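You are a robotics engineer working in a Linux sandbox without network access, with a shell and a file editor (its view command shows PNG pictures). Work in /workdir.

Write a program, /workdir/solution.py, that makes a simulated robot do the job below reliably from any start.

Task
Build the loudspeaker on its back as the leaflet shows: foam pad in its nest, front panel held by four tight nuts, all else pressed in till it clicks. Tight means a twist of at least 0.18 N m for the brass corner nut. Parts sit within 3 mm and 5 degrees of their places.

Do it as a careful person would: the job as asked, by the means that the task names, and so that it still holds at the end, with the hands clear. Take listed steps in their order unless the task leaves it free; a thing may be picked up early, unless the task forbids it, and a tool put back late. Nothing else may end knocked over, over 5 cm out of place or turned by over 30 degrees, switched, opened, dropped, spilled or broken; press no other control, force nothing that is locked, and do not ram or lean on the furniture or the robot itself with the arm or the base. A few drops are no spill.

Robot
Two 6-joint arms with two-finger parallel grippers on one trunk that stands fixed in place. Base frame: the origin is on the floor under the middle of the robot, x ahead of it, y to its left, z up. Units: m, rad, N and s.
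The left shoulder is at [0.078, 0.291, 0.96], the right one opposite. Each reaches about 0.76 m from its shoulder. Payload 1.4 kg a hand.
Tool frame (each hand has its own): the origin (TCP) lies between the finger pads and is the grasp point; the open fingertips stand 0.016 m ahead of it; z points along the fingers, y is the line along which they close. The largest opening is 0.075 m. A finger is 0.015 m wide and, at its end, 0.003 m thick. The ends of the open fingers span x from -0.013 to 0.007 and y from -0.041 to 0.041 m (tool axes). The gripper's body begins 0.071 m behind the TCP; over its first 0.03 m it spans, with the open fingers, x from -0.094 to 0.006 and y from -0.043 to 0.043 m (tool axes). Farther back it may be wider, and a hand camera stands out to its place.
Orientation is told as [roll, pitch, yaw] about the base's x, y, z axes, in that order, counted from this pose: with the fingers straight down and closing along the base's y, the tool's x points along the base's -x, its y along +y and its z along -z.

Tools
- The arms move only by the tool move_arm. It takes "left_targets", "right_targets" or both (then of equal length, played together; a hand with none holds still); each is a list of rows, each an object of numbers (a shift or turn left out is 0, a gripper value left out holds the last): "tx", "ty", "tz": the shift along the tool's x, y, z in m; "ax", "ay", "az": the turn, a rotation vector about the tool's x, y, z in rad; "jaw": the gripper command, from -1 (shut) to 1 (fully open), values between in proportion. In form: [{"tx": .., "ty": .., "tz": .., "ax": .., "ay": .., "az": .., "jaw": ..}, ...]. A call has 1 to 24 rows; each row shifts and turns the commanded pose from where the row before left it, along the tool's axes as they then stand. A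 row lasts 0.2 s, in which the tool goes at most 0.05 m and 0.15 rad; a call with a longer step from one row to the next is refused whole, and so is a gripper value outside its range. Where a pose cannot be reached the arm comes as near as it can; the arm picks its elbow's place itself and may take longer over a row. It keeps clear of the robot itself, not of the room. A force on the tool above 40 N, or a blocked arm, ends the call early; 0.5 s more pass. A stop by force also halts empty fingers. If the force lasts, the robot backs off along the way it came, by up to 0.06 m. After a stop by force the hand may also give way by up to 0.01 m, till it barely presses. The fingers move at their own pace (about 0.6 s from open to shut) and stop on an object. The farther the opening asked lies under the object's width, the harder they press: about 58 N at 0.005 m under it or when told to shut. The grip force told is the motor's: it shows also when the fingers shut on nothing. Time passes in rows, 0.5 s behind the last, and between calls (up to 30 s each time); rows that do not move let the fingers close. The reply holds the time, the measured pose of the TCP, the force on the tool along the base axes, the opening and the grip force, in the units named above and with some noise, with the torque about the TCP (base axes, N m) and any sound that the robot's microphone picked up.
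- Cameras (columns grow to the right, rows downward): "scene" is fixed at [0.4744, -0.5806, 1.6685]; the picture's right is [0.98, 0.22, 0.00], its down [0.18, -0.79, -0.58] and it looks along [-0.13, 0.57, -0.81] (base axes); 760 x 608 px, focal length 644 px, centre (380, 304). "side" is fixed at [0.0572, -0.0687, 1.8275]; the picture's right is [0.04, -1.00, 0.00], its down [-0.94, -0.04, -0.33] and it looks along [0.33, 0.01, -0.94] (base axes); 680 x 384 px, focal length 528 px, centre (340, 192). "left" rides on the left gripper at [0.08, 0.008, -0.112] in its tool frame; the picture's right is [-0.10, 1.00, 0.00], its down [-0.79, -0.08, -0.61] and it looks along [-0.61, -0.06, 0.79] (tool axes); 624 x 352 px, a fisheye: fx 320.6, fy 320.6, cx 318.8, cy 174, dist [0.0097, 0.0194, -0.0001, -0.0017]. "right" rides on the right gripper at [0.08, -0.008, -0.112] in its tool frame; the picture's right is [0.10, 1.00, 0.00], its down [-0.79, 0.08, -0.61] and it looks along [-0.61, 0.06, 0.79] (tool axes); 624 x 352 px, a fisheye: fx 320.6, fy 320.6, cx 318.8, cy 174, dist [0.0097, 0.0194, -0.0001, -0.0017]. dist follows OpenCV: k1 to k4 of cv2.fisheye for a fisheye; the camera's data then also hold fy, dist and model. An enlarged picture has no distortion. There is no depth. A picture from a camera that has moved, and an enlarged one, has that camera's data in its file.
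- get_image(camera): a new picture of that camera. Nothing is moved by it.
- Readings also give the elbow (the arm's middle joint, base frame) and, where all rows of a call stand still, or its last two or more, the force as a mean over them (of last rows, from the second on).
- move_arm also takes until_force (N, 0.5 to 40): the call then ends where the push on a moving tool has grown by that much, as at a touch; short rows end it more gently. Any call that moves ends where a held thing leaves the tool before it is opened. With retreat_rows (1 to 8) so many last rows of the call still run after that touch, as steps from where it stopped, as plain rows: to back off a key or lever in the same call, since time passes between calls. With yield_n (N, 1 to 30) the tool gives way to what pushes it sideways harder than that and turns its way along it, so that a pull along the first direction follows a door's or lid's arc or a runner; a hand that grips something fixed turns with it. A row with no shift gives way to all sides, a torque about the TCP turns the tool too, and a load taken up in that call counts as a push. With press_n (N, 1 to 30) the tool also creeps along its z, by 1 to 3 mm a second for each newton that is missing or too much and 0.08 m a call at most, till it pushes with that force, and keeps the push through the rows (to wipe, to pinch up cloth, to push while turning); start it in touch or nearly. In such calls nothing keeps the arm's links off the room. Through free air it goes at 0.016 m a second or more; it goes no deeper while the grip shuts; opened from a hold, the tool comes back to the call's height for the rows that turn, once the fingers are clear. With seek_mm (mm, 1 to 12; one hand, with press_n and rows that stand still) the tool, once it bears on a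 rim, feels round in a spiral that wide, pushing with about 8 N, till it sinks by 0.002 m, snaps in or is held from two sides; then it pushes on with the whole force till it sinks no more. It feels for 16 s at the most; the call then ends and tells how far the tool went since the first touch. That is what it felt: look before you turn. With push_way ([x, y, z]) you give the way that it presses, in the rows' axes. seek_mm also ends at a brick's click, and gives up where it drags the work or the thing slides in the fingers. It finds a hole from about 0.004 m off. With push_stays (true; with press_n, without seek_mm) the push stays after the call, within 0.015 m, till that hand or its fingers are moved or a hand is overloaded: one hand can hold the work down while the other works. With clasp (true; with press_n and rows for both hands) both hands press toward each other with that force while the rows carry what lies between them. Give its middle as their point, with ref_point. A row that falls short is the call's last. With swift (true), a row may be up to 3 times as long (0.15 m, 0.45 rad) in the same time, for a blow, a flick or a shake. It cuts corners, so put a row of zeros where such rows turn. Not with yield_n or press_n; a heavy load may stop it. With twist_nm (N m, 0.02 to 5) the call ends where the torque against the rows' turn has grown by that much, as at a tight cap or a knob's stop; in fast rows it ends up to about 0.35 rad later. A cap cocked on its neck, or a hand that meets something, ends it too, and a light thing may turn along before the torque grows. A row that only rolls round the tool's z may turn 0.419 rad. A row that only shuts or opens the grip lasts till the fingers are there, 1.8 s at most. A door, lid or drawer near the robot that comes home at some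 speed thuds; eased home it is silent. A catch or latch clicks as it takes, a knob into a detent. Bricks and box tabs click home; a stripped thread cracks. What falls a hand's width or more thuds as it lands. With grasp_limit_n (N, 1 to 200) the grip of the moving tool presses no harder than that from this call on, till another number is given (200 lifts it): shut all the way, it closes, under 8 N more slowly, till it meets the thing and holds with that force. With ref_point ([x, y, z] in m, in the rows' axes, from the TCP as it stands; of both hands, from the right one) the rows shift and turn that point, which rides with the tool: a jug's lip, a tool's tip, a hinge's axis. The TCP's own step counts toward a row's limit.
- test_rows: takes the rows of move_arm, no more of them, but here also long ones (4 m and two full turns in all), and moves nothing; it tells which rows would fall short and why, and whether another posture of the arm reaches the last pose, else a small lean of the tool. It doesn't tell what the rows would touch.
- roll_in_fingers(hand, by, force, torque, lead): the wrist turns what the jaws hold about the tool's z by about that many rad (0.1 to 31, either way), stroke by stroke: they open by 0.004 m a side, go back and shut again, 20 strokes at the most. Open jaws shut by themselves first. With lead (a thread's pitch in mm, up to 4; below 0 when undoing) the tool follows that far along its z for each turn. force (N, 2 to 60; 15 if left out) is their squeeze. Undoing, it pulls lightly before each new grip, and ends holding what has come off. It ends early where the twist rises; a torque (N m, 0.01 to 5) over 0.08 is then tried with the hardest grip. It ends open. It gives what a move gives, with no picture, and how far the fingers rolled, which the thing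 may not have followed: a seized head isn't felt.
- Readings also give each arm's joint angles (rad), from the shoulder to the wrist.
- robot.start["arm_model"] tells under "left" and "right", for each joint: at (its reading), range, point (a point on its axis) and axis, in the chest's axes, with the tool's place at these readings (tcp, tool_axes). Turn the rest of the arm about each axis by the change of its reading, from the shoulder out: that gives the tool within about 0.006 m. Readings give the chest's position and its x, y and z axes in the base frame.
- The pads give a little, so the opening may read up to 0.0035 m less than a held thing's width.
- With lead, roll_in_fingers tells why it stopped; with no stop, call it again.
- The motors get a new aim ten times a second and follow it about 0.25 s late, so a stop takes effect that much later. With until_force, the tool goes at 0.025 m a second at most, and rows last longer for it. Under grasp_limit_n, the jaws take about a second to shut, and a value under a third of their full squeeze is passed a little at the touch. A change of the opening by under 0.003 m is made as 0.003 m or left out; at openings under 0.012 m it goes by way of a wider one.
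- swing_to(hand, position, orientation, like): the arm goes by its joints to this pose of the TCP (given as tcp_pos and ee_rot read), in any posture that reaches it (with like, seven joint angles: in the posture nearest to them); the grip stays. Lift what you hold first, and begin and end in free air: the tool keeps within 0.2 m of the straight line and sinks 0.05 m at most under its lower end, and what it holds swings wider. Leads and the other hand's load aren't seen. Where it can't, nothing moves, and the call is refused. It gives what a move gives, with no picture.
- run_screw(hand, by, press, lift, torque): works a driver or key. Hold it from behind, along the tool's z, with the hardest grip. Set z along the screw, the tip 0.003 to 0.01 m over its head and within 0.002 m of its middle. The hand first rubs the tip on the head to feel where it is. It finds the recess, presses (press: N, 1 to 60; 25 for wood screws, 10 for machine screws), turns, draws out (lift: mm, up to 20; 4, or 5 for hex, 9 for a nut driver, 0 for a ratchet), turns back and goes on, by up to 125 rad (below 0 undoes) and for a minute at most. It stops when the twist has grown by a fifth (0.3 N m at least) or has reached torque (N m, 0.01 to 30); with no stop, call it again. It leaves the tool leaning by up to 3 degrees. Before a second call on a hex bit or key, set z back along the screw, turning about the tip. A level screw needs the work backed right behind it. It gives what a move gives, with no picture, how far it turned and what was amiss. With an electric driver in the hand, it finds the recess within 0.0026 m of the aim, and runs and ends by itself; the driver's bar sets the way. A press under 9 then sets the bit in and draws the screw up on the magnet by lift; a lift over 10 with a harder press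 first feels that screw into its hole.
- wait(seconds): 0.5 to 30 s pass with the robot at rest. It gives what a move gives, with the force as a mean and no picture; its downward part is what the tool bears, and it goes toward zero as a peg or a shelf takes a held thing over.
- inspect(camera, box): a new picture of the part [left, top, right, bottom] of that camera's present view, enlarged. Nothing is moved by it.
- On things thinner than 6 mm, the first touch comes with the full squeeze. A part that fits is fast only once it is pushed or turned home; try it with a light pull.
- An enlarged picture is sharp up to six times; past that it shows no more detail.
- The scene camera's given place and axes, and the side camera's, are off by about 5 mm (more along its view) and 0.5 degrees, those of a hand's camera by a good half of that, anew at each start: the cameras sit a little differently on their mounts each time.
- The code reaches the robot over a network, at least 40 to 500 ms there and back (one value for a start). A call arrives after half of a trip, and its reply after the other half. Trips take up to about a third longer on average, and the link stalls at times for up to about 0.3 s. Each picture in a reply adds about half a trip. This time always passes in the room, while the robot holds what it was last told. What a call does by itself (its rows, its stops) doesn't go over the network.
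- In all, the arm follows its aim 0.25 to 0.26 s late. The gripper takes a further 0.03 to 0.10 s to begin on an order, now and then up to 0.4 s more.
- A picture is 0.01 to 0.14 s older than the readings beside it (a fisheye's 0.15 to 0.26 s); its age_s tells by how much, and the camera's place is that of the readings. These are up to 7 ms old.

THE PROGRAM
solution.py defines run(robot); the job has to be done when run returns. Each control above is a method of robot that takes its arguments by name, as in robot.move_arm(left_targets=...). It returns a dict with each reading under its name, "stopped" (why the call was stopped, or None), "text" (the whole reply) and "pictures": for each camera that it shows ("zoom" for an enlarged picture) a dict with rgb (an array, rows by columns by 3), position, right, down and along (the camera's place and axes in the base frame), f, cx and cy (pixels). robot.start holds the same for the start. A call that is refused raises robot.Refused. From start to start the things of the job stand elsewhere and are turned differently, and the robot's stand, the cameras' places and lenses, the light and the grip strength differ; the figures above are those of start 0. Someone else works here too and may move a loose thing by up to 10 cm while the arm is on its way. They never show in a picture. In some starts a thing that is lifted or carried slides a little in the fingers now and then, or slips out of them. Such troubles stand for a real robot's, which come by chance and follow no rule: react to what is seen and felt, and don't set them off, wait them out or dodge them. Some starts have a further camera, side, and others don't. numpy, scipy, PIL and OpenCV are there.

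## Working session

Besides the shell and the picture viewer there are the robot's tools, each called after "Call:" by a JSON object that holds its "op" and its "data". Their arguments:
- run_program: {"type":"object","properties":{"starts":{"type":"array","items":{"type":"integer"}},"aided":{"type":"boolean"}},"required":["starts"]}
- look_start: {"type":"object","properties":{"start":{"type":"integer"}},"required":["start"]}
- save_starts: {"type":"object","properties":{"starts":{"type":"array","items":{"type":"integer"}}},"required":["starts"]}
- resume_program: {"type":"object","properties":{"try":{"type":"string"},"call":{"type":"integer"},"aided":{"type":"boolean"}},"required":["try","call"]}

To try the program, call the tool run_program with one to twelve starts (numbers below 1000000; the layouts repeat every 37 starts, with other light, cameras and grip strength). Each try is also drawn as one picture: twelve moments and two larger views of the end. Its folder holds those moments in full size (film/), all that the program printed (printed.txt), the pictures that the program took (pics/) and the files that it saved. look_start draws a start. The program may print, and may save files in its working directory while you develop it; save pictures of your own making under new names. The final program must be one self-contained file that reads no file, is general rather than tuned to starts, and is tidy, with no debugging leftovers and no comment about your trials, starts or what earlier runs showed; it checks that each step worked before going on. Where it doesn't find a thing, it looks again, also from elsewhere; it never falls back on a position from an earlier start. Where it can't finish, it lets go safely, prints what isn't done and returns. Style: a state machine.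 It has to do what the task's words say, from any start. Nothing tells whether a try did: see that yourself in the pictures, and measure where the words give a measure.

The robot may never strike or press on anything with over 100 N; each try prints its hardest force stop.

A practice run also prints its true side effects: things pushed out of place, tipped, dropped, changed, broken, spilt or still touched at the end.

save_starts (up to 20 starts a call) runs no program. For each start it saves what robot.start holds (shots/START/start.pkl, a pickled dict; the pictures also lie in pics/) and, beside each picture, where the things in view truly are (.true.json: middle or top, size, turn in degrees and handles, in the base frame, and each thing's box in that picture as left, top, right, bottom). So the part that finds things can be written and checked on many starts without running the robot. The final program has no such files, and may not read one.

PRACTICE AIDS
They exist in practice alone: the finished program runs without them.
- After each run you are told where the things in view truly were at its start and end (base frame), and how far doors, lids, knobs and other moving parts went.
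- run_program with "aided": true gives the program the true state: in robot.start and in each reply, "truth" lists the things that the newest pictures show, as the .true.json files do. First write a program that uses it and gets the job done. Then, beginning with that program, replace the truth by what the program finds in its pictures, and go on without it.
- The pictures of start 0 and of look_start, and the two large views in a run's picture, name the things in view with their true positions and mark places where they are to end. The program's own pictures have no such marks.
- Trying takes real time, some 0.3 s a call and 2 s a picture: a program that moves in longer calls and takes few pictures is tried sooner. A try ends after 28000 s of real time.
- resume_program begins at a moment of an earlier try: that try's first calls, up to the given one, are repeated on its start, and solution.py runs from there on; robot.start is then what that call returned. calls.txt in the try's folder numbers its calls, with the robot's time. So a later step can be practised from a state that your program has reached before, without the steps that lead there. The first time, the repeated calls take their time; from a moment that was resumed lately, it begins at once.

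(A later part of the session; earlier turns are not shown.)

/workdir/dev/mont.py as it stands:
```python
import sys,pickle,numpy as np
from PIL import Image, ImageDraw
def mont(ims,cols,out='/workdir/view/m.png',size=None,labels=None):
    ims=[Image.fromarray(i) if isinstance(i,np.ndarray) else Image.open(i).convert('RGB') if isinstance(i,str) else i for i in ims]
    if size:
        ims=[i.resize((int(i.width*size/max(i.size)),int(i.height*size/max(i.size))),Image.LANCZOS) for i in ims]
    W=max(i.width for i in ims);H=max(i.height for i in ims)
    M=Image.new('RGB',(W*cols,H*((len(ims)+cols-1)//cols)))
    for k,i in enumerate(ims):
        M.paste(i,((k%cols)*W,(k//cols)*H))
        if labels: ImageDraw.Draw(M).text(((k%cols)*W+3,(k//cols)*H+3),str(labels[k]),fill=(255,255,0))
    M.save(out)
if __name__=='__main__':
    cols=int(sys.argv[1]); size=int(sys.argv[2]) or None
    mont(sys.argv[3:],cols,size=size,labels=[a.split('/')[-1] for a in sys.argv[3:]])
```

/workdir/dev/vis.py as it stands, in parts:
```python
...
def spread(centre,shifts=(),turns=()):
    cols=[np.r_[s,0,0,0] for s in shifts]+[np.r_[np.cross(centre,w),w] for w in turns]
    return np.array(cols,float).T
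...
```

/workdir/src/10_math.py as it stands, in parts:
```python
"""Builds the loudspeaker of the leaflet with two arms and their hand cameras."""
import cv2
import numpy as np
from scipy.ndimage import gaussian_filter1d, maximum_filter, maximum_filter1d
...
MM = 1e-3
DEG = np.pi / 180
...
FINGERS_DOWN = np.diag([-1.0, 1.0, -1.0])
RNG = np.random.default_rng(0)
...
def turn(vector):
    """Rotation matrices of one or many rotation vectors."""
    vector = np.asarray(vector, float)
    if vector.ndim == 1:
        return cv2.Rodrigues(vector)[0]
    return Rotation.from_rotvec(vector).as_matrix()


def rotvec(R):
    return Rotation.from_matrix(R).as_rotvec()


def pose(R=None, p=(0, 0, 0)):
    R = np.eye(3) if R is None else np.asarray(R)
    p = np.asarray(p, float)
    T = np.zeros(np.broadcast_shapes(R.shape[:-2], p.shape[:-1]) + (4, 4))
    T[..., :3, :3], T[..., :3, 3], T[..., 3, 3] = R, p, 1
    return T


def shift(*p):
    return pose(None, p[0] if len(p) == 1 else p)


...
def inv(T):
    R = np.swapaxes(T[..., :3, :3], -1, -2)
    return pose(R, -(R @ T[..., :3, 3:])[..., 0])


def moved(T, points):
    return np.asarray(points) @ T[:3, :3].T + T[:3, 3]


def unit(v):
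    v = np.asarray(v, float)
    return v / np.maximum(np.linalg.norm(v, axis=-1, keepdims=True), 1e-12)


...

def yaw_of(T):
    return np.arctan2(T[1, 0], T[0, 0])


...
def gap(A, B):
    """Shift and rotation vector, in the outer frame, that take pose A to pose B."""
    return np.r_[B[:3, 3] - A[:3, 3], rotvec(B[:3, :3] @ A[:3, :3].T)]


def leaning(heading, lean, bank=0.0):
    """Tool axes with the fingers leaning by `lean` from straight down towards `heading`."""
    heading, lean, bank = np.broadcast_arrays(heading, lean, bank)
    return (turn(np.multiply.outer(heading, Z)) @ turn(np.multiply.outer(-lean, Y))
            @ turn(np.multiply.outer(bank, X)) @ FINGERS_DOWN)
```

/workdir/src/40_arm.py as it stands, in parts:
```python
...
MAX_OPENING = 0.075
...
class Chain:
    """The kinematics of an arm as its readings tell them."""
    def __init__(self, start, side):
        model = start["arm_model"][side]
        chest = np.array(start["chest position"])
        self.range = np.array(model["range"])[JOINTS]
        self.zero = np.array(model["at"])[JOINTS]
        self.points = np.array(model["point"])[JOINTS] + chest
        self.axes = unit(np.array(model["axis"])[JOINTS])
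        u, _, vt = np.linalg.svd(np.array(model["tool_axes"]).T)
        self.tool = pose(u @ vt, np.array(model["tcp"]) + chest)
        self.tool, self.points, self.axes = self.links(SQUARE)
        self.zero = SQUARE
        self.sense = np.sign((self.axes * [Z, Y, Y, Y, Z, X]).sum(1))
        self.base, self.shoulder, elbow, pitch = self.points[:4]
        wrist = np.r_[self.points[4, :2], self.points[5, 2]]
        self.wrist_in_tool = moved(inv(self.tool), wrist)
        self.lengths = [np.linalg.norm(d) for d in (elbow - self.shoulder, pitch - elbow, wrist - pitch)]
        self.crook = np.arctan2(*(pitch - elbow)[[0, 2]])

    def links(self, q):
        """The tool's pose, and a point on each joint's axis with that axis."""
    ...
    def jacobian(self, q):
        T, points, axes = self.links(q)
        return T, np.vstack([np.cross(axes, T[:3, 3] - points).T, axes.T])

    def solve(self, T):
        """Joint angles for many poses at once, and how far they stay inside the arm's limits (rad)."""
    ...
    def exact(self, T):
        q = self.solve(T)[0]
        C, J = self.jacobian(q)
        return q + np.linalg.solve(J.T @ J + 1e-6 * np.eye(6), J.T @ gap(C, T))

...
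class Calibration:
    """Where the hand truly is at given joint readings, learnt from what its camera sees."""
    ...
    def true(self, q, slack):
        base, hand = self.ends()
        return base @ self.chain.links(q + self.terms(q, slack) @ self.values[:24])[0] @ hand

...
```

```bash
cd /workdir && cat > src/20_vision.py <<'E'


# ---------------------------------------------------------------- shapes and pictures

class Shape:
    """A thing as solids (which hide and collide), outlines (which are fitted) and coloured spots. Sizes go in as mm."""

    def __init__(self):
        self.solids, self.lines, self.circles, self.barrels, self.spots = [], [], [], [], []

    def line(self, a, b):
        self.lines.append((np.array(a) * MM, np.array(b) * MM))
        return self

    def rect(self, low, high, z):
        corners = [(low[0], low[1], z), (high[0], low[1], z), (high[0], high[1], z), (low[0], high[1], z)]
        for i in range(4):
            self.line(corners[i - 1], corners[i])
        return self

    def circle(self, x, y, z, r):
        self.circles.append((np.array([x, y, z]) * MM, r * MM))
        return self

    def box(self, low, high, edges="", holes=()):
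        """edges: t(op), s(ides), b(ottom)."""
        low, high = np.minimum(low, high), np.maximum(low, high)
        self.solids.append(("box", low * MM, high * MM, np.reshape(holes, (-1, 3)) * MM))
        for key, z in (("t", high[2]), ("b", low[2])):
            if key in edges:
                self.rect(low, high, z)
        if "s" in edges:
            for x in (low[0], high[0]):
                for y in (low[1], high[1]):
                    self.line((x, y, low[2]), (x, y, high[2]))
        return self

    def cylinder(self, x, y, r, z0, z1, edges="", bore=0.0):
        """edges: as for a box, and T, B for the two ends of the bore."""
        holes = np.reshape([(x, y, bore)] if bore else [], (-1, 3))
        self.solids.append(("cylinder", np.array([x, y, z0]) * MM, np.array([r, r, z1]) * MM, holes * MM))
        for key, z, radius in (("t", z1, r), ("b", z0, r), ("T", z1, bore), ("B", z0, bore)):
            if key in edges:
                self.circle(x, y, z, radius)
        if "s" in edges:
            self.barrels.append((np.array([x, y]) * MM, r * MM, z0 * MM, z1 * MM))
        return self

    def paint(self, colour, points):
        self.spots += [(np.array(p) * MM, colour) for p in points]
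        return self

    def paint_ring(self, colour, x, y, z, r, count=10):
        return self.paint(colour, (x, y, z) + r * around(count))

    def hulls(self):
        """The corners of each solid, with its holes."""
        for kind, a, b, holes in self.solids:
            if kind == "box":
                yield np.array([(x, y, z) for z in (a[2], b[2]) for x in (a[0], b[0]) for y in (a[1], b[1])]), holes
            else:
                yield np.vstack([np.r_[a[:2], z] + b[0] * around(20) for z in (a[2], b[2])]), holes

    def corners(self):
        return np.vstack([corners for corners, _ in self.hulls()])

    def outline(self, eye, pitch):
        """Points and tangents along all outlines as seen from the eye, `pitch` rad apart."""
        lines = list(self.lines)
        for centre, r, z0, z1 in self.barrels:
            d = eye[:2] - centre
            if np.linalg.norm(d) > r:
                for a in np.arctan2(d[1], d[0]) + np.array([1, -1]) * np.arccos(r / np.linalg.norm(d)):
                    p = centre + r * np.array([np.cos(a), np.sin(a)])
                    lines.append((np.r_[p, z0], np.r_[p, z1]))
        points, tangents = [np.zeros((0, 3))], [np.zeros((0, 3))]
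        for a, b in lines:
            n = int(np.clip(np.linalg.norm(b - a) / (pitch * max(np.linalg.norm((a + b) / 2 - eye), 0.08)), 1, 40))
            points.append(a + np.outer((np.arange(n) + 0.5) / n, b - a))
            tangents.append(np.tile(unit(b - a), (n, 1)))
        for centre, r in self.circles:
            ring = around(int(np.clip(2 * np.pi * r / (pitch * np.linalg.norm(centre - eye)), 12, 80)))
            points.append(centre + r * ring)
            tangents.append(np.cross(Z, ring))
        return np.vstack(points), np.vstack(tangents)

    def hides(self, eye, points, grow):
        d = points - eye
        d = np.where(np.abs(d) < 1e-9, 1e-9, d)
        hidden = np.zeros(len(points), bool)
        for kind, a, b, holes in self.solids:
            t0, t1 = (a - grow - eye) / d, (b + grow - eye) / d
            near, far = np.minimum(t0, t1), np.maximum(t0, t1)
            if kind == "box":
                near, far = near.max(1), far.min(1)
            else:
                o, flat = eye[:2] - a[:2], (d[:, :2] ** 2).sum(1)
                mid = -d[:, :2] @ o
                half = np.sqrt(np.maximum(mid * mid - flat * (o @ o - (b[0] + grow) ** 2), 0))
                near, far = np.maximum(near[:, 2], (mid - half) / flat), np.minimum(far[:, 2], (mid + half) / flat)
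            near, far = np.maximum(near, 0), np.minimum(far, 1)
            hit = near < far
            for x, y, r in holes:
                hit &= np.maximum(*[np.linalg.norm(eye[:2] + t[:, None] * d[:, :2] - (x, y), axis=1)
                                    for t in (near, far)]) > r - grow
            hidden |= hit
        return hidden


class View:
    """A pinhole picture with its camera's pose; `free` marks the pixels that the hands do not cover."""

    def __init__(self, picture):
        self.rgb = np.asarray(picture["rgb"])
        self.f, self.centre = picture["f"], np.array([picture["cx"], picture["cy"]]) - 0.5
        u, _, vt = np.linalg.svd(np.array([picture["right"], picture["down"], picture["along"]]).T)
        self.T = pose(u @ vt, picture["position"])
        self.free = np.ones(self.rgb.shape[:2], np.uint8)
        self.blurred = {}

    @property
    def eye(self):
        return self.T[:3, 3]

    def project(self, points):
        c = (np.asarray(points) - self.eye) @ self.T[:3, :3]
        return c[..., :2] / np.maximum(c[..., 2:], 1e-4) * self.f + self.centre

    def ray(self, pixels):
        d = (np.asarray(pixels) - self.centre) / self.f
        return np.concatenate([d, np.ones_like(d[..., :1])], -1) @ self.T[:3, :3].T

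    def shows(self, points, rim=4):
        pixels = self.project(points)
        inside = (pixels > rim).all(-1) & (pixels < np.array(self.free.shape[::-1]) - rim - 1).all(-1)
        inside &= (points - self.eye) @ self.T[:3, 2] > 0.02
        inside[inside] = self.free[tuple(pixels[inside].round().astype(int).T[::-1])] > 0
        return inside

    def cover(self, hulls):
        for hull in hulls:
            if ((hull - self.eye) @ self.T[:3, 2] > 0.005).all():
                corners = np.clip(self.project(hull), -9000, 9000).round().astype(np.int32)
                cv2.fillConvexPoly(self.free, cv2.convexHull(corners), 0)

    def level(self, k):
        if k not in self.blurred:
            self.blurred[k] = cv2.GaussianBlur(self.rgb.astype(np.float32), (0, 0), 0.8 * k)
        return self.blurred[k]


def sampled(image, pixels, mode=cv2.INTER_LINEAR):
    return cv2.remap(image, pixels.astype(np.float32), None, mode, borderMode=cv2.BORDER_REPLICATE)


def unhidden(view, points, parts, blockers):
    """Which of the points the view shows, given the parts they lie on and other things round about."""
    seen = view.shows(points)
    for things, grow in ((parts, -0.25 * MM), (blockers, 1.5 * MM)):
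        for shape, T in things:
            if seen.any():
                back = inv(T)
                seen[seen] = ~shape.hides(moved(back, view.eye), moved(back, points[seen]), grow)
    return seen


def outline_in(view, parts, blockers, pivot, spacing=7):
    """Visible outline points: their pixels, tangents and normals, and how a twist about the pivot shifts them."""
    points, tangents = [], []
    for shape, T in parts:
        p, t = shape.outline(moved(inv(T), view.eye), spacing / min(view.f, 700))
        points.append(moved(T, p))
        tangents.append(t @ T[:3, :3].T)
    points, tangents = np.vstack(points), np.vstack(tangents)
    seen = unhidden(view, points, parts, blockers)
    points, tangents = points[seen], tangents[seen]
    pixels, c = view.project(points), (points - view.eye) @ view.T[:3, :3]
    along = unit(view.project(points + 1e-4 * tangents) - pixels)
    across = along[:, ::-1] * [-1, 1]
    slope = (np.c_[across, -(across * c[:, :2]).sum(1) / c[:, 2]] * view.f / c[:, 2:]) @ view.T[:3, :3].T
    return pixels, along, across, np.c_[slope, np.cross(points - pivot, slope)], points


def edges_across(view, pixels, along, across, k, reach):
    """Strength (0 to 1) and place of the picture's edges across each outline point, in steps of k pixels."""
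    line = pixels[:, None] + (np.arange(-reach - 1, reach + 2) * k)[None, :, None] * across[:, None]
    taps = [sampled(view.level(k), line + a * k * along[:, None]) for a in (-2, 0, 2)]
    colour = sum(taps) / 3
    step = np.linalg.norm(colour[:, 2:] - colour[:, :-2], axis=2)
    drift = np.linalg.norm(taps[2] - taps[0], axis=2)[:, 1:-1] / 2
    light = gaussian_filter1d(np.linalg.norm(colour, axis=2), 3, axis=1)[:, 1:-1]
    contrast = np.maximum(step - drift, 0) / (light + 60)
    left, mid, right = step[:, :-2], step[:, 1:-1], step[:, 2:]
    peak = np.pad((mid >= left) & (mid > right), ((0, 0), (1, 1)))
    between = np.pad(np.clip((left - right) / np.minimum(2 * (left - 2 * mid + right), -1e-6), -0.5, 0.5), ((0, 0), (1, 1)))
    peak &= (contrast > 0.02) & (sampled(view.free, line[:, 1:-1], cv2.INTER_NEAREST) > 0)
    return peak * contrast ** 2 / (contrast ** 2 + 0.07 ** 2), between + np.arange(-reach, reach + 1)


EDGE_TRUST = 0.15


def settle(J, strength, place, x, spent, widths):
    """Least squares on the linearised outline, each point drawn to the edges near it; x counts in spreads."""
    for width in widths:
        miss = place - (J @ x)[:, None]
        pull = strength * np.exp(-0.5 * (miss / width) ** 2)
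        total = pull.sum(1)
        weight = total / (total + 0.15) * EDGE_TRUST / width ** 2
        mean = (pull * miss).sum(1) / np.maximum(total, 1e-9)
        x = x + np.linalg.solve(J.T @ (J * weight[:, None]) + np.eye(len(x)), J.T @ (weight * mean) - x - spent)
    hits = (strength * np.exp(-0.5 * ((place - (J @ x)[:, None]) / 1.2) ** 2)).max(1)
    return x, hits, weight


def promising(J, strength, reach):
    """A few different twists that lay much of the outline on edges, by random search."""
    soft = gaussian_filter1d(maximum_filter1d(strength, 3, axis=1), 1.2, axis=1)
    soft[:, [0, -1]] = 0
    tries = RNG.normal(size=(2000, J.shape[1])) * RNG.uniform(0.4, 1.3, (2000, 1))
    for scatter in (0.25, 0.1, 0):
        worth = soft[np.arange(len(J)), np.clip((tries @ J.T + reach + 0.5).astype(int), 0, 2 * reach)].sum(1)
        tries = tries[np.argsort(0.5 * (tries ** 2).sum(1) - EDGE_TRUST * worth)[:40]]
        if scatter:
            tries = np.vstack([tries] + [tries + RNG.normal(size=tries.shape) * scatter for _ in range(25)])
    starts = [np.zeros(J.shape[1])]
    for x in tries:
        if len(starts) < 7 and all(np.abs(J @ (x - other)).mean() > 1.5 for other in starts):
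            starts.append(x)
    return starts


def spreads(shifts=(), turns=()):
    """The twists that a fit may use, one column for each, as large as is usual."""
    return np.array([np.r_[s, 0, 0, 0] for s in shifts] + [np.r_[0, 0, 0, w] for w in turns], float).T


Fit = namedtuple("Fit", "move score count information")


def fit(views, parts, pivot, twists, blockers=(), search=True):
    """Moves the parts together about the pivot, till their outlines lie on the edges in the pictures."""
    move, spent, spans = np.eye(4), np.zeros(twists.shape[1]), None
    for turn_no in range(6):
        now, centre = [(shape, move @ T) for shape, T in parts], moved(move, pivot)
        outlines = [outline_in(view, now, blockers, centre) for view in views]
        if sum(len(o[0]) for o in outlines) < 10:
            return Fit(np.eye(4), 0.0, 0, np.zeros((6, 6)))
        if spans is None:
            spans = [2.5 * np.percentile(np.linalg.norm(o[3] @ twists, axis=1), 75) if search and len(o[0]) else 6
                     for o in outlines]
        steps = [int(np.clip(np.ceil(span / 24), 1, 6)) for span in spans]
        reach = int(np.clip(max(span / k for span, k in zip(spans, steps)) * 1.3 + 3, 7, 40))
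        found = [edges_across(view, *o[:3], k, reach) + (o[3] / k,) for view, o, k in zip(views, outlines, steps) if len(o[0])]
        strength, place, slopes = (np.vstack(column) for column in zip(*found))
        J = slopes @ twists
        starts = promising(J, strength, reach) if search and turn_no == 0 else [0 * spent]
        widths = (3, 2.5, 2, 1.5, 1.2, 1, 1) if turn_no < 2 else (1.5, 1.2, 1, 1, 0.8, 0.8)
        x, hits, weight = max((settle(J, strength, place, x, spent, widths) for x in starts),
                              key=lambda s: 2 * EDGE_TRUST * s[1].sum() - 0.5 * ((s[0] + spent) ** 2).sum())
        spent, twist = spent + x, twists @ x
        move = pose(turn(twist[3:]), centre + twist[:3]) @ shift(-centre) @ move
        if turn_no and max(steps) == 1 and np.abs(J @ x).max() < 0.5:
            break
        spans = [min(span / 2.5, 8 * k) for span, k in zip(spans, steps)]
    return Fit(move, float(hits.mean()), len(hits), slopes.T @ (slopes * weight[:, None]))
E
python3 - <<'E'
import re
p='/workdir/src/10_math.py'; s=open(p).read()
s=s.replace('import cv2\n','from collections import namedtuple\n\nimport cv2\n',1)
s=s.replace('''def yaw_of(T):''','''def around(count):
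    """So many level unit vectors, evenly spread."""
    angles = np.arange(count) * 2 * np.pi / count
    return np.c_[np.cos(angles), np.sin(angles), np.zeros(count)]


def yaw_of(T):''')
open(p,'w').write(s)
E
cat > src/30_models.py <<'E'


# ---------------------------------------------------------------- the things of the job (mm)

CORNERS = [(1, 1), (1, -1), (-1, -1), (-1, 1)]
RIM, FLOOR, PANEL_THICKNESS, STUD_TOP = 84.0, 10.0, 9.0, 105.0
STUDS = [(97 * i, 57 * j) for i, j in CORNERS]
HOLES = {"woofer": (-36, 0, 43), "tweeter": (70, 0, 16.5), "tube 1": (37, 44, 12.4), "tube 2": (37, -44, 12.4)}


def mat_shape():
    return Shape().rect((-146.7, -377), (146.7, 377), 0)


def cabinet_shape():
    s = Shape()
    s.rect((-109.8, -70), (109.8, 70), RIM).rect((-109.8, -70), (109.8, 70), 0).rect((-99.6, -59.6), (99.6, 59.6), RIM)
    s.box((-110, -70, 0), (110, 70, FLOOR)).circle(52, 16, FLOOR, 14.1).circle(52, -19, FLOOR, 7.6)
    for i in (1, -1):
        s.box((-109.8, 59.6 * i, 0), (109.8, 70 * i, RIM)).box((99.6 * i, -70, 0), (109.8 * i, 70, RIM))
    for i, j in CORNERS:
        s.line((109.8 * i, 70 * j, 0), (109.8 * i, 70 * j, RIM)).box((90 * i, 50 * j, 0), (100 * i, 60 * j, RIM))
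        s.cylinder(97 * i, 57 * j, 3, RIM, STUD_TOP, "s")
        for grown in (0, 4):
            x, y, z = 52 + (22.8 + grown) * i, (35.7 + grown) * j, FLOOR + 6
            s.line((x, y, z), (x, 24.7 * j, z)).line((x, y, z), (52 + 11.8 * i, y, z))
    return s


def panel_shape():
    holes = list(HOLES.values()) + [(x, y, 3.25) for x, y in STUDS]
    s = Shape().box((-110, -70, 0), (110, 70, PANEL_THICKNESS), "t", holes)
    for x, y, r in holes:
        s.circle(x, y, PANEL_THICKNESS, r)
        if r > 10:
            s.circle(x, y, 0, r)
    return s


def hand_hulls(opening):
    """Convex pieces that hold the fingers and the gripper's body, in tool axes."""
    cuts = [(17, -7, 4), (-3, -21, 8), (-45, -63, 25), (-58, -86, 31), (-72, -97, 32)]
    pieces = [[(x, side * (opening * 500 + t), z) for z, back, thick in pair for x in (back, 8.5) for t in (-1, thick)]
              for side in (1, -1) for pair in zip(cuts, cuts[1:])]
    pieces.append([(x, y, z) for x in (-97, 9) for y in (-47, 47) for z in (-69, -100)])
    return [np.array(piece) * MM for piece in pieces]
E
cat >> src/40_arm.py <<'E'


# The command leads a joint by so much (rad) while the joint's angle grows, and while it shrinks.
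USUAL_LAG = np.array([[8.0, 22, 12, 17, 13, 13], [-8, -29, -18, -17, -14, -14]]) * 1e-3
ZOOMS = {"wide": 210, "normal": 160, "close": 100}


class Arm:
    """Moves one arm by its joints, allowing for their friction, and takes pictures with its camera."""

    def __init__(self, robot, side):
        self.robot, self.side = robot, side
        self.chain = Chain(robot.start, side)
        self.calibration = Calibration(self.chain)
        self.read(robot.start)
        self.aim, self.lag, self.jaw = self.q.copy(), USUAL_LAG.copy(), 1.0
        picture = robot.start["pictures"][side]
        self.camera = inv(self.reading) @ View(picture).T
        self.lens = picture["f"], picture["cx"], picture["cy"]
        self.grip_frame = np.eye(4)

    def read(self, reply):
        side = self.side
        self.reply = reply
        self.reading = pose(Rotation.from_euler("xyz", reply[f"{side}_ee_rot"]).as_matrix() @ FINGERS_DOWN,
                            reply[f"{side}_tcp_pos"])
        self.q = self.chain.exact(self.reading)
        self.force = np.array(reply[f"{side}_force"])
        self.opening, self.squeeze = reply[f"{side}_gripper_width"], reply[f"{side}_grasp_force"]
        return reply

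    @property
    def slack(self):
        return np.clip((self.aim - self.q) / 0.006, -1, 1)

    @property
    def T(self):
        """Where the hand truly is."""
        return self.calibration.true(self.q, self.slack) @ self.grip_frame

    def joints(self, T, way=np.zeros(6)):
        return self.calibration.joints(T @ inv(self.grip_frame), way)

    def lead(self, way):
        return np.where(way > 0, self.lag[0], np.where(way < 0, self.lag[1], self.lag.mean(0)))

    def rows(self, aims, pace):
        rows, last, A = [], self.aim, self.chain.links(self.aim)[0]
        for aim in aims:
            far = gap(A, self.chain.links(aim)[0])
            count = int(max(np.linalg.norm(far[:3]) / 0.044, np.linalg.norm(far[3:]) / 0.13,
                            np.abs(aim - last).max() / 0.16) / pace) + 1
            for q in np.linspace(last, aim, count + 1)[1:]:
                B = self.chain.links(q)[0]
                step = inv(A) @ B
                values = np.r_[step[:3, 3], rotvec(step[:3, :3])].tolist()
                rows.append((q, dict(zip(("tx", "ty", "tz", "ax", "ay", "az"), values))))
                A = B
            last = aim
        return rows

    def play(self, aims, rest=0, pace=1.0, opening=None, **options):
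        """Commands the joints through the aims; tells why the robot stopped short, if it did."""
        rows = self.rows(list(aims) + [aims[-1]] * rest, pace)
        if opening is not None:
            self.jaw = rows[0][1]["jaw"] = float(np.clip(2 * opening / MAX_OPENING - 1, -1, 1))
        for first in range(0, len(rows), 24):
            batch = rows[first:first + 24]
            reply = self.read(self.robot.move_arm(**{f"{self.side}_targets": [row for _, row in batch]}, **options))
            if reply["stopped"]:
                self.aim = self.q + self.lead(np.zeros(6))
                return reply["stopped"]
            self.aim = batch[-1][0]
        return None

    def swing_to(self, q):
        """Sets the command anew, in free air."""
        T = self.chain.links(q)[0]
        angles = Rotation.from_matrix(T[:3, :3] @ FINGERS_DOWN).as_euler("xyz")
        self.read(self.robot.swing_to(hand=self.side, position=T[:3, 3].tolist(), orientation=angles.tolist()))
        self.aim = q

    def set_opening(self, opening, **options):
        return self.play([self.aim], opening=opening, **options)

    def look(self, zoom="normal", at=None):
        """A picture from the hand's camera, centred on a point if one is given."""
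        f, cx, cy = self.lens
        half, middle = ZOOMS[zoom], np.array([cx, cy])
        if at is not None:
            c = moved(inv(self.T @ inv(self.grip_frame) @ self.camera), at)
            middle = middle + f * unit(c[:2]) * np.arctan2(np.linalg.norm(c[:2]), c[2])
        size = np.array([half, min(half, 60)])
        middle = np.clip(middle, size, np.array([624, 352]) - size)
        box = np.r_[middle - size, middle + size].round().astype(int).tolist()
        view = View(self.read(self.robot.inspect(camera=self.side, box=box))["pictures"]["zoom"])
        view.T = self.calibration.true(self.q, self.slack) @ inv(self.reading) @ view.T
        view.cover([moved(self.T, hull) for hull in hand_hulls(self.opening)])
        return view
E
cat > dev/lib.py <<'E'
import glob,pickle,time,json,sys
sys.path.insert(0,'/workdir/dev')
for _f in sorted(glob.glob('/workdir/src/[0-8]*.py')):
    exec(compile(open(_f).read(),_f,'exec'))
np.set_printoptions(linewidth=200,suppress=True,precision=2)
from mont import mont
def overlay(v,parts,blockers=(),up=1,col=(255,0,255),img=None):
    if img is None:
        img=v.rgb.copy(); e=cv2.morphologyEx(v.free,cv2.MORPH_GRADIENT,np.ones((2,2),np.uint8))>0; img[e]=(0,255,255)
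        img=cv2.resize(img,None,fx=up,fy=up,interpolation=cv2.INTER_CUBIC)
    for u in outline_in(v,parts,blockers,np.zeros(3))[0]:
        cv2.circle(img,tuple((((u+.5)*up-.5)*16).round().astype(int).tolist()),14*up,col,-1,cv2.LINE_AA,4)
    return img
def dumpv(v): return dict(rgb=v.rgb,f=v.f,centre=v.centre,T=v.T,free=v.free)
def loadv(d):
    v=View.__new__(View); v.__dict__.update(d); v.blurred={}; return v
def truth(start):
    return {(t['name'],tuple(t['centre'])):t for f in glob.glob(f'/workdir/shots/{start}/pics/*.true.json') for t in json.load(open(f))['things']}.values()
def radial(arm,p,lean,dh=0,bank=0):
    d=np.asarray(p)-arm.chain.base
    return pose(leaning(np.arctan2(d[1],d[0])+dh*DEG,lean*DEG,bank*DEG),p)
E
cat > solution.py <<'E'
import sys; sys.path.insert(0,'/workdir/dev')
from lib import *
def run(robot):
    R=Arm(robot,'right'); log=[]
    R.swing_to(R.joints(radial(R,(0.35,-0.3,1.0),10)))
    rng=np.random.default_rng(1)
    def err(T): return gap(R.T,T)*1000
    for k in range(8):
        T=radial(R,(rng.uniform(.3,.5),rng.uniform(-.3,.05),0.95),rng.uniform(15,30),rng.uniform(-30,30))
        up=R.joints(shift(0,0,.03)@T); way=np.sign(R.joints(T)-up); way[[0,4,5]]=rng.choice([-1,1],3)
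        q=R.joints(T,way); band=R.lag[0]-R.lag[1]
        aim=q+R.lead(way)
        R.play([up-way*band,aim-way*(band+.012)],pace=1)
        R.play([aim-way*band*.3,aim],rest=2,pace=.5)
        out=[np.linalg.norm(err(T)[:3])]; print(k,'way',way,'lag',(R.aim-R.q)*1000,'err',err(T))
        for it in range(4):
            e=q-R.q; aim=aim+e*(1 if it==0 else .6)
            R.play([aim-way*(band+.012)]*2+[aim-way*band*.6,aim-way*band*.3,aim],rest=2)
            print('   retry',(q-R.q)*1000,err(T)[:3])
        # wrist only
        for it in range(4):
            _,J=R.chain.jacobian(R.q); e=err(T)[:3]/1000
            d=np.linalg.solve(J[:3,[1,3,4]],e); dq=np.zeros(6); dq[[3,4]]=d[1:]
            a=R.aim.copy()
            for j in (3,4):
                if abs(dq[j])>0.0015: a[j]=R.q[j]+dq[j]+R.lag[0 if dq[j]>0 else 1,j] if (R.aim[j]-R.q[j])*dq[j]<0 else R.aim[j]+dq[j]
            q0=R.q.copy(); R.play([(R.aim+a)/2,a],rest=2)
            print('   wrist want',dq[[3,4]]*1000,'got',(R.q-q0)*1000,'lag',(R.aim-R.q)[[3,4]]*1000)
    for z in ZOOMS:
        v=R.look(z,at=R.T[:3,3]); print(z,v.f,v.rgb.shape,v.centre,v.project(R.T[:3,3]))
    print(R.reply['time'],R.reply['text'][-600:])
E
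```

```text
(no output)
```

Call:
{"op": "run_program", "data": {"starts": [3]}}

```text
start 3: the program crashed; ended at 87 s after 52 calls; force stops 0; side effects: none; picture: runs/010_start3/film.png
truly, at the start (base frame, m): yellow foam pad middle [0.451, 0.319, 0.784], turned -90.0 degrees; cream front panel middle [0.376, 0.172, 0.789], turned -90.0 degrees; green crossover board middle [0.351, 0.365, 0.785], turned -125.0 degrees; blue capacitor middle [0.235, 0.19, 0.779], turned -96.0 degrees; brass corner nut middle [0.273, -0.112, 0.776], turned 5.0 degrees; brass corner nut middle [0.274, -0.177, 0.776], turned 151.0 degrees; brass corner nut middle [0.271, -0.252, 0.776], turned -90.0 degrees; brass corner nut middle [0.271, -0.31, 0.776], turned -90.0 degrees; woofer middle [0.456, -0.166, 0.803], turned -90.0 degrees; silver trim ring middle [0.456, -0.306, 0.775], turned -90.0 degrees; tweeter middle [0.338, -0.112, 0.786], turned 138.0 degrees; grey port tube middle [0.32, -0.359, 0.785], turned 28.0 degrees; grey port tube middle [0.296, -0.23, 0.785], turned 166.0 degrees; speaker cabinet middle [0.376, -0.006, 0.823], turned -90.0 degrees; speaker work board middle [0.376, -0.006, 0.773], turned -90.0 degrees; loudspeaker leaflet middle [0.632, -0.095, 0.893], turned -91.0 degrees
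truly, at the end (base frame, m): yellow foam pad middle [0.451, 0.319, 0.784], turned -90.0 degrees; cream front panel middle [0.376, 0.172, 0.789], turned -90.0 degrees; green crossover board middle [0.351, 0.365, 0.785], turned -125.0 degrees; blue capacitor middle [0.235, 0.19, 0.779], turned -96.0 degrees; brass corner nut middle [0.273, -0.112, 0.776], turned 5.0 degrees; brass corner nut middle [0.274, -0.177, 0.776], turned 151.0 degrees; brass corner nut middle [0.271, -0.252, 0.776], turned -90.0 degrees; brass corner nut middle [0.271, -0.31, 0.776], turned -90.0 degrees; woofer middle [0.456, -0.166, 0.803], turned -90.0 degrees; silver trim ring middle [0.456, -0.306, 0.775], turned -90.0 degrees; tweeter middle [0.338, -0.112, 0.786], turned 138.0 degrees; grey port tube middle [0.32, -0.359, 0.785], turned 28.0 degrees; grey port tube middle [0.296, -0.23, 0.785], turned 166.0 degrees; speaker cabinet middle [0.376, -0.006, 0.823], turned -90.0 degrees; speaker work board middle [0.376, -0.006, 0.773], turned -90.0 degrees; loudspeaker leaflet middle [0.632, -0.095, 0.893], turned -91.0 degrees
9.43  157.43  -99.69 -103.94  386.59  874.89]
   retry [-139.25 -288.53  144.73  120.15 -228.74  -60.32] [-55.51 -29.4   51.58]
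   retry [-92.19 -63.25  16.93  95.01 -83.49 -58.02] [-20.6  -24.51  11.76]
   retry [-45.82   2.3  -22.13  62.49 -17.67 -42.09] [ -5.32 -14.22   3.39]
   retry [-15.9   21.36 -26.36  36.08  10.63 -18.96] [-0.04 -6.51 -0.35]
   wrist want [ 6.55 38.08] got [ -1.63  19.58   0.35  53.39 163.71  -8.59] lag [  37.44 -112.63]
   wrist want [ -44.77 -131.09] got [  -8.04    0.68   -1.24 -113.74  -75.46  -17.47] lag [  51.97 -168.26]
   wrist want [ 69.64 -75.88] got [  1.26  -0.44   5.47   6.31 -86.98   0.36] lag [ 115.3  -157.16]
   wrist want [56.44 13.53] got [  0.89   0.75  -0.02 124.73 130.13   5.94] lag [  47.  -103.6]
4 way [-1. -1.  1. -1.  1.  1.] lag [ 484.96  490.04 -114.69  -23.83 -327.67 -196.42] err [ -67.42  267.43 -181.75  -88.53  415.41  874.48]
   retry [ 136.1  -287.85  282.58  -30.34   15.52   37.5 ] [-86.2   19.55  50.1 ]
   retry [ 135.76 -286.22  279.62  -27.91   19.25   41.38] [-85.8   19.05  50.01]
   retry [ 135.76 -286.22  279.62  -27.91   19.25   41.38] [-85.67  19.15  51.34]
   retry [ 135.76 -286.22  279.62  -27.91   19.25   41.38] [-85.67  19.15  51.34]
   wrist want [ 267.55 -397.88] got [ -0.27   5.03 -12.33  15.23  -2.14  -1.41] lag [ 269.33 -671.76]
   wrist want [ 263.34 -396.9 ] got [ 0.16  1.64 -3.1   3.38  0.6  -0.15] lag [  529.29 -1069.26]
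   wrist want [ 262.7  -397.07] got [0. 0. 0. 0. 0. 0.] lag [  791.99 -1466.33]
   wrist want [ 262.7  -397.07] got [0. 0. 0. 0. 0. 0.] lag [ 1054.69 -1863.4 ]
Traceback (most recent call last):
  File "solution.py", line 13, in run
    R.play([up-way*band,aim-way*(band+.012)],pace=1)
    ~~~~~~^^^^^^^^^^^^^^^^^^^^^^^^^^^^^^^^^^^^^^^^^^
  File "/workdir/src/40_arm.py", line 209, in play
    reply = self.read(self.robot.move_arm(**{f"{self.side}_targets": [row for _, row in batch]}, **options))
                      ~~~~~~~~~~~~~~~~~~~^^^^^^^^^^^^^^^^^^^^^^^^^^^^^^^^^^^^^^^^^^^^^^^^^^^^^^^^^^^^^^^^^^
Refused: row 12 steps farther than a row can; nothing moved
```

```bash
cd /workdir && cut -c1-200 runs/010_start3/printed.txt | head -22; cut -c1-330 runs/010_start3/calls.txt | head -8
```

```text
0 way [-1. -1.  1. -1. -1.  1.] lag [ 150.66   41.76   53.67 -160.19  -41.93  -76.67] err [-25.78  77.44 -40.85  27.16 -27.12 258.5 ]
   retry [ 142.18   72.06   28.2  -119.14  -27.95  -88.57] [-24.38  69.44 -38.31]
   retry [ 142.79   72.18   27.96 -115.56  -25.77  -86.47] [-25.07  68.95 -38.38]
   retry [ 142.79   72.18   27.96 -115.56  -25.77  -86.47] [-25.07  68.95 -38.38]
   retry [ 142.79   72.18   27.96 -115.56  -25.77  -86.47] [-25.07  68.95 -38.38]
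   wrist want [ -68.33 -423.  ] got [  -2.7   -52.8   116.05 -252.17 -371.33   11.51] lag [-302.06 -167.06]
   wrist want [ 72.69 -73.16] got [  0.16  -1.37   2.76  -1.02 -20.14   8.19] lag [  90.71 -220.09]
   wrist want [ 72.41 -51.21] got [0. 0. 0. 0. 0. 0.] lag [ 163.12 -271.3 ]
   wrist want [ 72.41 -51.21] got [0. 0. 0. 0. 0. 0.] lag [ 235.52 -322.51]
1 way [-1. -1.  1. -1.  1.  1.] lag [ 650.78  667.28 -256.73  -98.69  -44.69 -228.43] err [ 108.96  248.05 -155.51  -86.72  414.49  890.48]
   retry [ -42.32 -322.36  252.89   11.75 -172.26   17.13] [-55.04  -9.47  62.19]
   retry [ -49.89 -125.86  108.28   19.13  -90.11  -18.23] [-25.74 -16.64  17.65]
   retry [-36.57 -27.39  12.79  33.54 -28.79 -15.83] [ -7.11 -13.03   4.54]
   retry [-20.21   2.67  -8.7   28.38  -8.23 -14.01] [-2.61 -7.04 -0.96]
   wrist want [20.71 33.09] got [ -0.12   1.73  -1.89 141.21 237.94  43.36] lag [-103.51 -191.85]
   wrist want [-111.47 -199.16] got [   0.47   -1.22   -0.07 -148.92 -129.72  -24.54] lag [ -66.06 -261.29]
   wrist want [ 33.27 -70.1 ] got [   0.16   -3.57    9.42   53.92 -101.63    1.14] lag [  -3.65 -229.77]
   wrist want [-30.85  32.45] got [  0.09   2.47 -15.79  74.54 247.64  18.89] lag [-109.03 -202.19]
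2 way [-1.  1.  1. -1. -1.  1.] lag [ 570.    694.15 -184.28 -162.1  -130.26 -280.55] err [  97.53  192.46 -117.58 -100.21  383.83  881.3 ]
   retry [ -10.08 -241.19  118.74  139.95 -118.09   40.76] [-60.94  -1.92  42.26]
   retry [-35.23 -94.99  46.69  66.04 -57.51 -12.1 ] [-24.17 -12.04  14.48]
   retry [-33.07 -29.39  13.85  38.35 -21.16 -24.18] [ -9.09 -12.26   3.28]
1 1.0 s swing_to
2 3.4 s move_arm
3 5.0 s move_arm
4 5.8 s move_arm
5 6.7 s move_arm
6 7.5 s move_arm
7 8.3 s move_arm
8 10.2 s move_arm
```

```bash
cd /workdir && python3 - <<'E'
s=open('solution.py').read()
s=s.replace("""    R.swing_to(R.joints(radial(R,(0.35,-0.3,1.0),10)))
""","""    R.swing_to(R.joints(radial(R,(0.35,-0.3,1.0),10)))
    L=Arm(robot,'left')
    print(R.play([R.joints(radial(R,(0.3,0.0,1.0),10))]), [l for l in R.reply['text'].split('\\n') if not l.startswith(('left_','right_','chest'))], R.aim-R.q)
    print(R.play([R.joints(radial(R,(0.35,-0.3,1.0),10))],rest=3), R.aim-R.q)
    L.swing_to(L.joints(radial(L,(0.25,0.45,1.02),10)))
    R.swing_to(R.joints(radial(R,(0.35,-0.3,1.0),10)))
""").replace("range(8)","range(6)")
open('solution.py','w').write(s)
E
```

```text
(no output)
```

Call:
{"op": "run_program", "data": {"starts": [3], "aided": true}}

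```text
start 3: the program crashed; ended at 1 s after 2 calls; force stops 0; side effects: none; picture: runs/011_start3/film.png
truly, at the start (base frame, m): yellow foam pad middle [0.451, 0.319, 0.784], turned -90.0 degrees; cream front panel middle [0.376, 0.172, 0.789], turned -90.0 degrees; green crossover board middle [0.351, 0.365, 0.785], turned -125.0 degrees; blue capacitor middle [0.235, 0.19, 0.779], turned -96.0 degrees; brass corner nut middle [0.273, -0.112, 0.776], turned 5.0 degrees; brass corner nut middle [0.274, -0.177, 0.776], turned 151.0 degrees; brass corner nut middle [0.271, -0.252, 0.776], turned -90.0 degrees; brass corner nut middle [0.271, -0.31, 0.776], turned -90.0 degrees; woofer middle [0.456, -0.166, 0.803], turned -90.0 degrees; silver trim ring middle [0.456, -0.306, 0.775], turned -90.0 degrees; tweeter middle [0.338, -0.112, 0.786], turned 138.0 degrees; grey port tube middle [0.32, -0.359, 0.785], turned 28.0 degrees; grey port tube middle [0.296, -0.23, 0.785], turned 166.0 degrees; speaker cabinet middle [0.376, -0.006, 0.823], turned -90.0 degrees; speaker work board middle [0.376, -0.006, 0.773], turned -90.0 degrees; loudspeaker leaflet middle [0.632, -0.095, 0.893], turned -91.0 degrees
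truly, at the end (base frame, m): yellow foam pad middle [0.451, 0.319, 0.784], turned -90.0 degrees; cream front panel middle [0.376, 0.172, 0.789], turned -90.0 degrees; green crossover board middle [0.351, 0.365, 0.785], turned -125.0 degrees; blue capacitor middle [0.235, 0.19, 0.779], turned -96.0 degrees; brass corner nut middle [0.273, -0.112, 0.776], turned 5.0 degrees; brass corner nut middle [0.274, -0.177, 0.776], turned 151.0 degrees; brass corner nut middle [0.271, -0.252, 0.776], turned -90.0 degrees; brass corner nut middle [0.271, -0.31, 0.776], turned -90.0 degrees; woofer middle [0.456, -0.166, 0.803], turned -90.0 degrees; silver trim ring middle [0.456, -0.306, 0.775], turned -90.0 degrees; tweeter middle [0.338, -0.112, 0.786], turned 138.0 degrees; grey port tube middle [0.32, -0.359, 0.785], turned 28.0 degrees; grey port tube middle [0.296, -0.23, 0.785], turned 166.0 degrees; speaker cabinet middle [0.376, -0.006, 0.823], turned -90.0 degrees; speaker work board middle [0.376, -0.006, 0.773], turned -90.0 degrees; coffee pot middle [0.57, -0.413, 0.805], turned 90.0 degrees
Traceback (most recent call last):
  File "solution.py", line 7, in run
    print(R.play([R.joints(radial(R,(0.3,0.0,1.0),10))]), [l for l in R.reply['text'].split('\n') if not l.startswith(('left_','right_','chest'))], R.aim-R.q)
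          ~~~~~~^^^^^^^^^^^^^^^^^^^^^^^^^^^^^^^^^^^^^^^^
  File "/workdir/src/40_arm.py", line 209, in play
    reply = self.read(self.robot.move_arm(**{f"{self.side}_targets": [row for _, row in batch]}, **options))
                      ~~~~~~~~~~~~~~~~~~~^^^^^^^^^^^^^^^^^^^^^^^^^^^^^^^^^^^^^^^^^^^^^^^^^^^^^^^^^^^^^^^^^^
Refused: row 7 steps farther than a row can; nothing moved
```

```bash
cd /workdir && cut -c1-600 runs/011_start3/printed.txt | head -40
```

```text
Traceback (most recent call last):
  File "solution.py", line 7, in run
    print(R.play([R.joints(radial(R,(0.3,0.0,1.0),10))]), [l for l in R.reply['text'].split('\n') if not l.startswith(('left_','right_','chest'))], R.aim-R.q)
          ~~~~~~^^^^^^^^^^^^^^^^^^^^^^^^^^^^^^^^^^^^^^^^
  File "/workdir/src/40_arm.py", line 209, in play
    reply = self.read(self.robot.move_arm(**{f"{self.side}_targets": [row for _, row in batch]}, **options))
                      ~~~~~~~~~~~~~~~~~~~^^^^^^^^^^^^^^^^^^^^^^^^^^^^^^^^^^^^^^^^^^^^^^^^^^^^^^^^^^^^^^^^^^
Refused: row 7 steps farther than a row can; nothing moved
```

```bash
cd /workdir && python3 - <<'E'
p='src/40_arm.py'; s=open(p).read()
a=s.index("    def rows(self"); b=s.index("    def play(self")
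s=s[:a]+'''    def rows(self, aims, pace):
        """Rows for move_arm along straight lines in joint space, each with the aim that it ends at."""
        rows = []
        for last, aim in zip([self.aim] + aims, aims):
            count, size = 1, np.inf
            while size > pace:
                path = np.linspace(last, aim, count + 1)
                poses = np.array([self.chain.links(q)[0] for q in path])
                steps = inv(poses[:-1]) @ poses[1:]
                shifts, turns = steps[:, :3, 3], rotvec(steps[:, :3, :3])
                size = max(np.linalg.norm(shifts, axis=1).max() / 0.048, np.linalg.norm(turns, axis=1).max() / 0.145,
                           np.abs(aim - last).max() / count / 0.17)
                count = max(count + 1, int(count * size / pace))
            rows += [(q, dict(zip(("tx", "ty", "tz", "ax", "ay", "az"), values)))
                     for q, values in zip(path[1:], np.c_[shifts, turns].tolist())]
        return rows

'''+s[b:]
open(p,'w').write(s)
E
```

```text
(no output)
```

Call:
{"op": "run_program", "data": {"starts": [3], "aided": true}}

```text
start 3: the program crashed; ended at 114 s after 66 calls; force stops 0; side effects: none; picture: runs/012_start3/film.png
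truly, at the start (base frame, m): yellow foam pad middle [0.451, 0.319, 0.784], turned -90.0 degrees; cream front panel middle [0.376, 0.172, 0.789], turned -90.0 degrees; green crossover board middle [0.351, 0.365, 0.785], turned -125.0 degrees; blue capacitor middle [0.235, 0.19, 0.779], turned -96.0 degrees; brass corner nut middle [0.273, -0.112, 0.776], turned 5.0 degrees; brass corner nut middle [0.274, -0.177, 0.776], turned 151.0 degrees; brass corner nut middle [0.271, -0.252, 0.776], turned -90.0 degrees; brass corner nut middle [0.271, -0.31, 0.776], turned -90.0 degrees; woofer middle [0.456, -0.166, 0.803], turned -90.0 degrees; silver trim ring middle [0.456, -0.306, 0.775], turned -90.0 degrees; tweeter middle [0.338, -0.112, 0.786], turned 138.0 degrees; grey port tube middle [0.32, -0.359, 0.785], turned 28.0 degrees; grey port tube middle [0.296, -0.23, 0.785], turned 166.0 degrees; speaker cabinet middle [0.376, -0.006, 0.823], turned -90.0 degrees; speaker work board middle [0.376, -0.006, 0.773], turned -90.0 degrees; loudspeaker leaflet middle [0.632, -0.095, 0.893], turned -91.0 degrees
truly, at the end (base frame, m): yellow foam pad middle [0.451, 0.319, 0.784], turned -90.0 degrees; cream front panel middle [0.376, 0.172, 0.789], turned -90.0 degrees; green crossover board middle [0.351, 0.365, 0.785], turned -125.0 degrees; blue capacitor middle [0.235, 0.19, 0.779], turned -96.0 degrees; brass corner nut middle [0.273, -0.112, 0.776], turned 5.0 degrees; brass corner nut middle [0.274, -0.177, 0.776], turned 151.0 degrees; brass corner nut middle [0.271, -0.252, 0.776], turned -90.0 degrees; brass corner nut middle [0.271, -0.31, 0.776], turned -90.0 degrees; woofer middle [0.456, -0.166, 0.803], turned -90.0 degrees; silver trim ring middle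 [0.456, -0.306, 0.775], turned -90.0 degrees; tweeter middle [0.338, -0.112, 0.786], turned 138.0 degrees; grey port tube middle [0.32, -0.359, 0.785], turned 28.0 degrees; grey port tube middle [0.296, -0.23, 0.785], turned 166.0 degrees; speaker cabinet middle [0.376, -0.006, 0.823], turned -90.0 degrees; speaker work board middle [0.376, -0.006, 0.773], turned -90.0 degrees; loudspeaker leaflet middle [0.632, -0.095, 0.893], turned -91.0 degrees
truly, parts that move: lighter trigger slides from 0 (shut) to 3 (open) mm: -0 at the start, -0 to -0 on the way, -0 at the end
]
   wrist want [-1.31 -2.56] got [ 0.24 -0.88  0.2  -6.39 -4.63 -0.95] lag [-12.5  -11.93]
   wrist want [ 4.86 -0.7 ] got [-3.33  0.14  0.29  2.24 -5.92  1.3 ] lag [19.63 -6.01]
4 way [-1. -1.  1. -1.  1.  1.] lag [ -3.87 -27.96  10.86 -17.74  13.18  16.34] err [-1.48  2.01 -0.05  1.32  0.7   1.91]
   retry [ -4.47   2.21 -10.4    9.77  -1.87  -6.02] [ 1.73 -1.24  1.73]
   retry [ 0.83 -4.12 -2.15  2.03  1.21  0.13] [-0.1   0.25  2.48]
   retry [-3.07  6.2  -9.5  12.73 -4.44 -4.17] [ 0.15 -1.13 -0.58]
   retry [-0.19 -5.81 12.34 -9.64  1.04  4.23] [-0.44 -0.55 -0.63]
   wrist want [3.06 0.52] got [-0.01 -1.46  3.54 -1.62  2.8   5.91] lag [21.68  8.36]
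   wrist want [ 1.64 -0.8 ] got [0. 0. 0. 0. 0. 0.] lag [23.33  8.36]
   wrist want [ 1.64 -0.8 ] got [-0.06 -0.55  5.35 -0.42 -1.1  -0.64] lag [25.39  9.45]
   wrist want [-3.58 -0.08] got [-3.04  0.48 -0.67 -7.02 -0.13  0.07] lag [-13.56   9.59]
5 way [-1. -1.  1. -1. -1.  1.] lag [ -6.82 -29.71  13.94 -14.92  -8.98  11.46] err [-0.3  -1.02 -0.34 -5.96 -2.01  0.81]
   retry [  0.11   5.2  -13.62  10.45  -0.53  -0.88] [0.43 0.73 1.46]
   retry [-0.25  1.88 -6.63  4.57  2.28  4.76] [0.62 0.32 1.07]
   retry [ 2.52 -0.88  1.7   0.44  0.16 -2.47] [-1.29  0.34 -0.14]
   retry [ 2.1  -0.87  1.41 -0.84  4.65  5.04] [-0.54  0.38  0.05]
   wrist want [ 0.16 -3.94] got [-0.45 -0.31  0.94 -1.18 -1.25  1.32] lag [-5.3  -5.88]
   wrist want [ 0.49 -4.67] got [-0.56 -1.44  4.49 -2.12 -5.6   0.61] lag [-3.18 -4.95]
   wrist want [-1.95 -0.71] got [ 0.19 -0.25  0.35 -0.08  0.07  0.18] lag [-5.06 -5.02]
   wrist want [-2.36 -0.08] got [-0.19  0.25 -0.35  0.08 -0.07 -0.18] lag [-7.49 -4.95]
Traceback (most recent call last):
  File "solution.py", line 35, in run
    v=R.look(z,at=R.T[:3,3]); print(z,v.f,v.rgb.shape,v.centre,v.project(R.T[:3,3]))
  File "/workdir/src/40_arm.py", line 238, in look
    view = View(self.read(self.robot.inspect(camera=self.side, box=box))["pictures"]["zoom"])
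                ~~~~~~~~~^^^^^^^^^^^^^^^^^^^^^^^^^^^^^^^^^^^^^^^^^^^^^^^
  File "/workdir/src/40_arm.py", line 165, in read
    self.reading = pose(Rotation.from_euler("xyz", reply[f"{side}_ee_rot"]).as_matrix() @ FINGERS_DOWN,
                                                   ~~~~~^^^^^^^^^^^^^^^^^^
KeyError: 'right_ee_rot'
```

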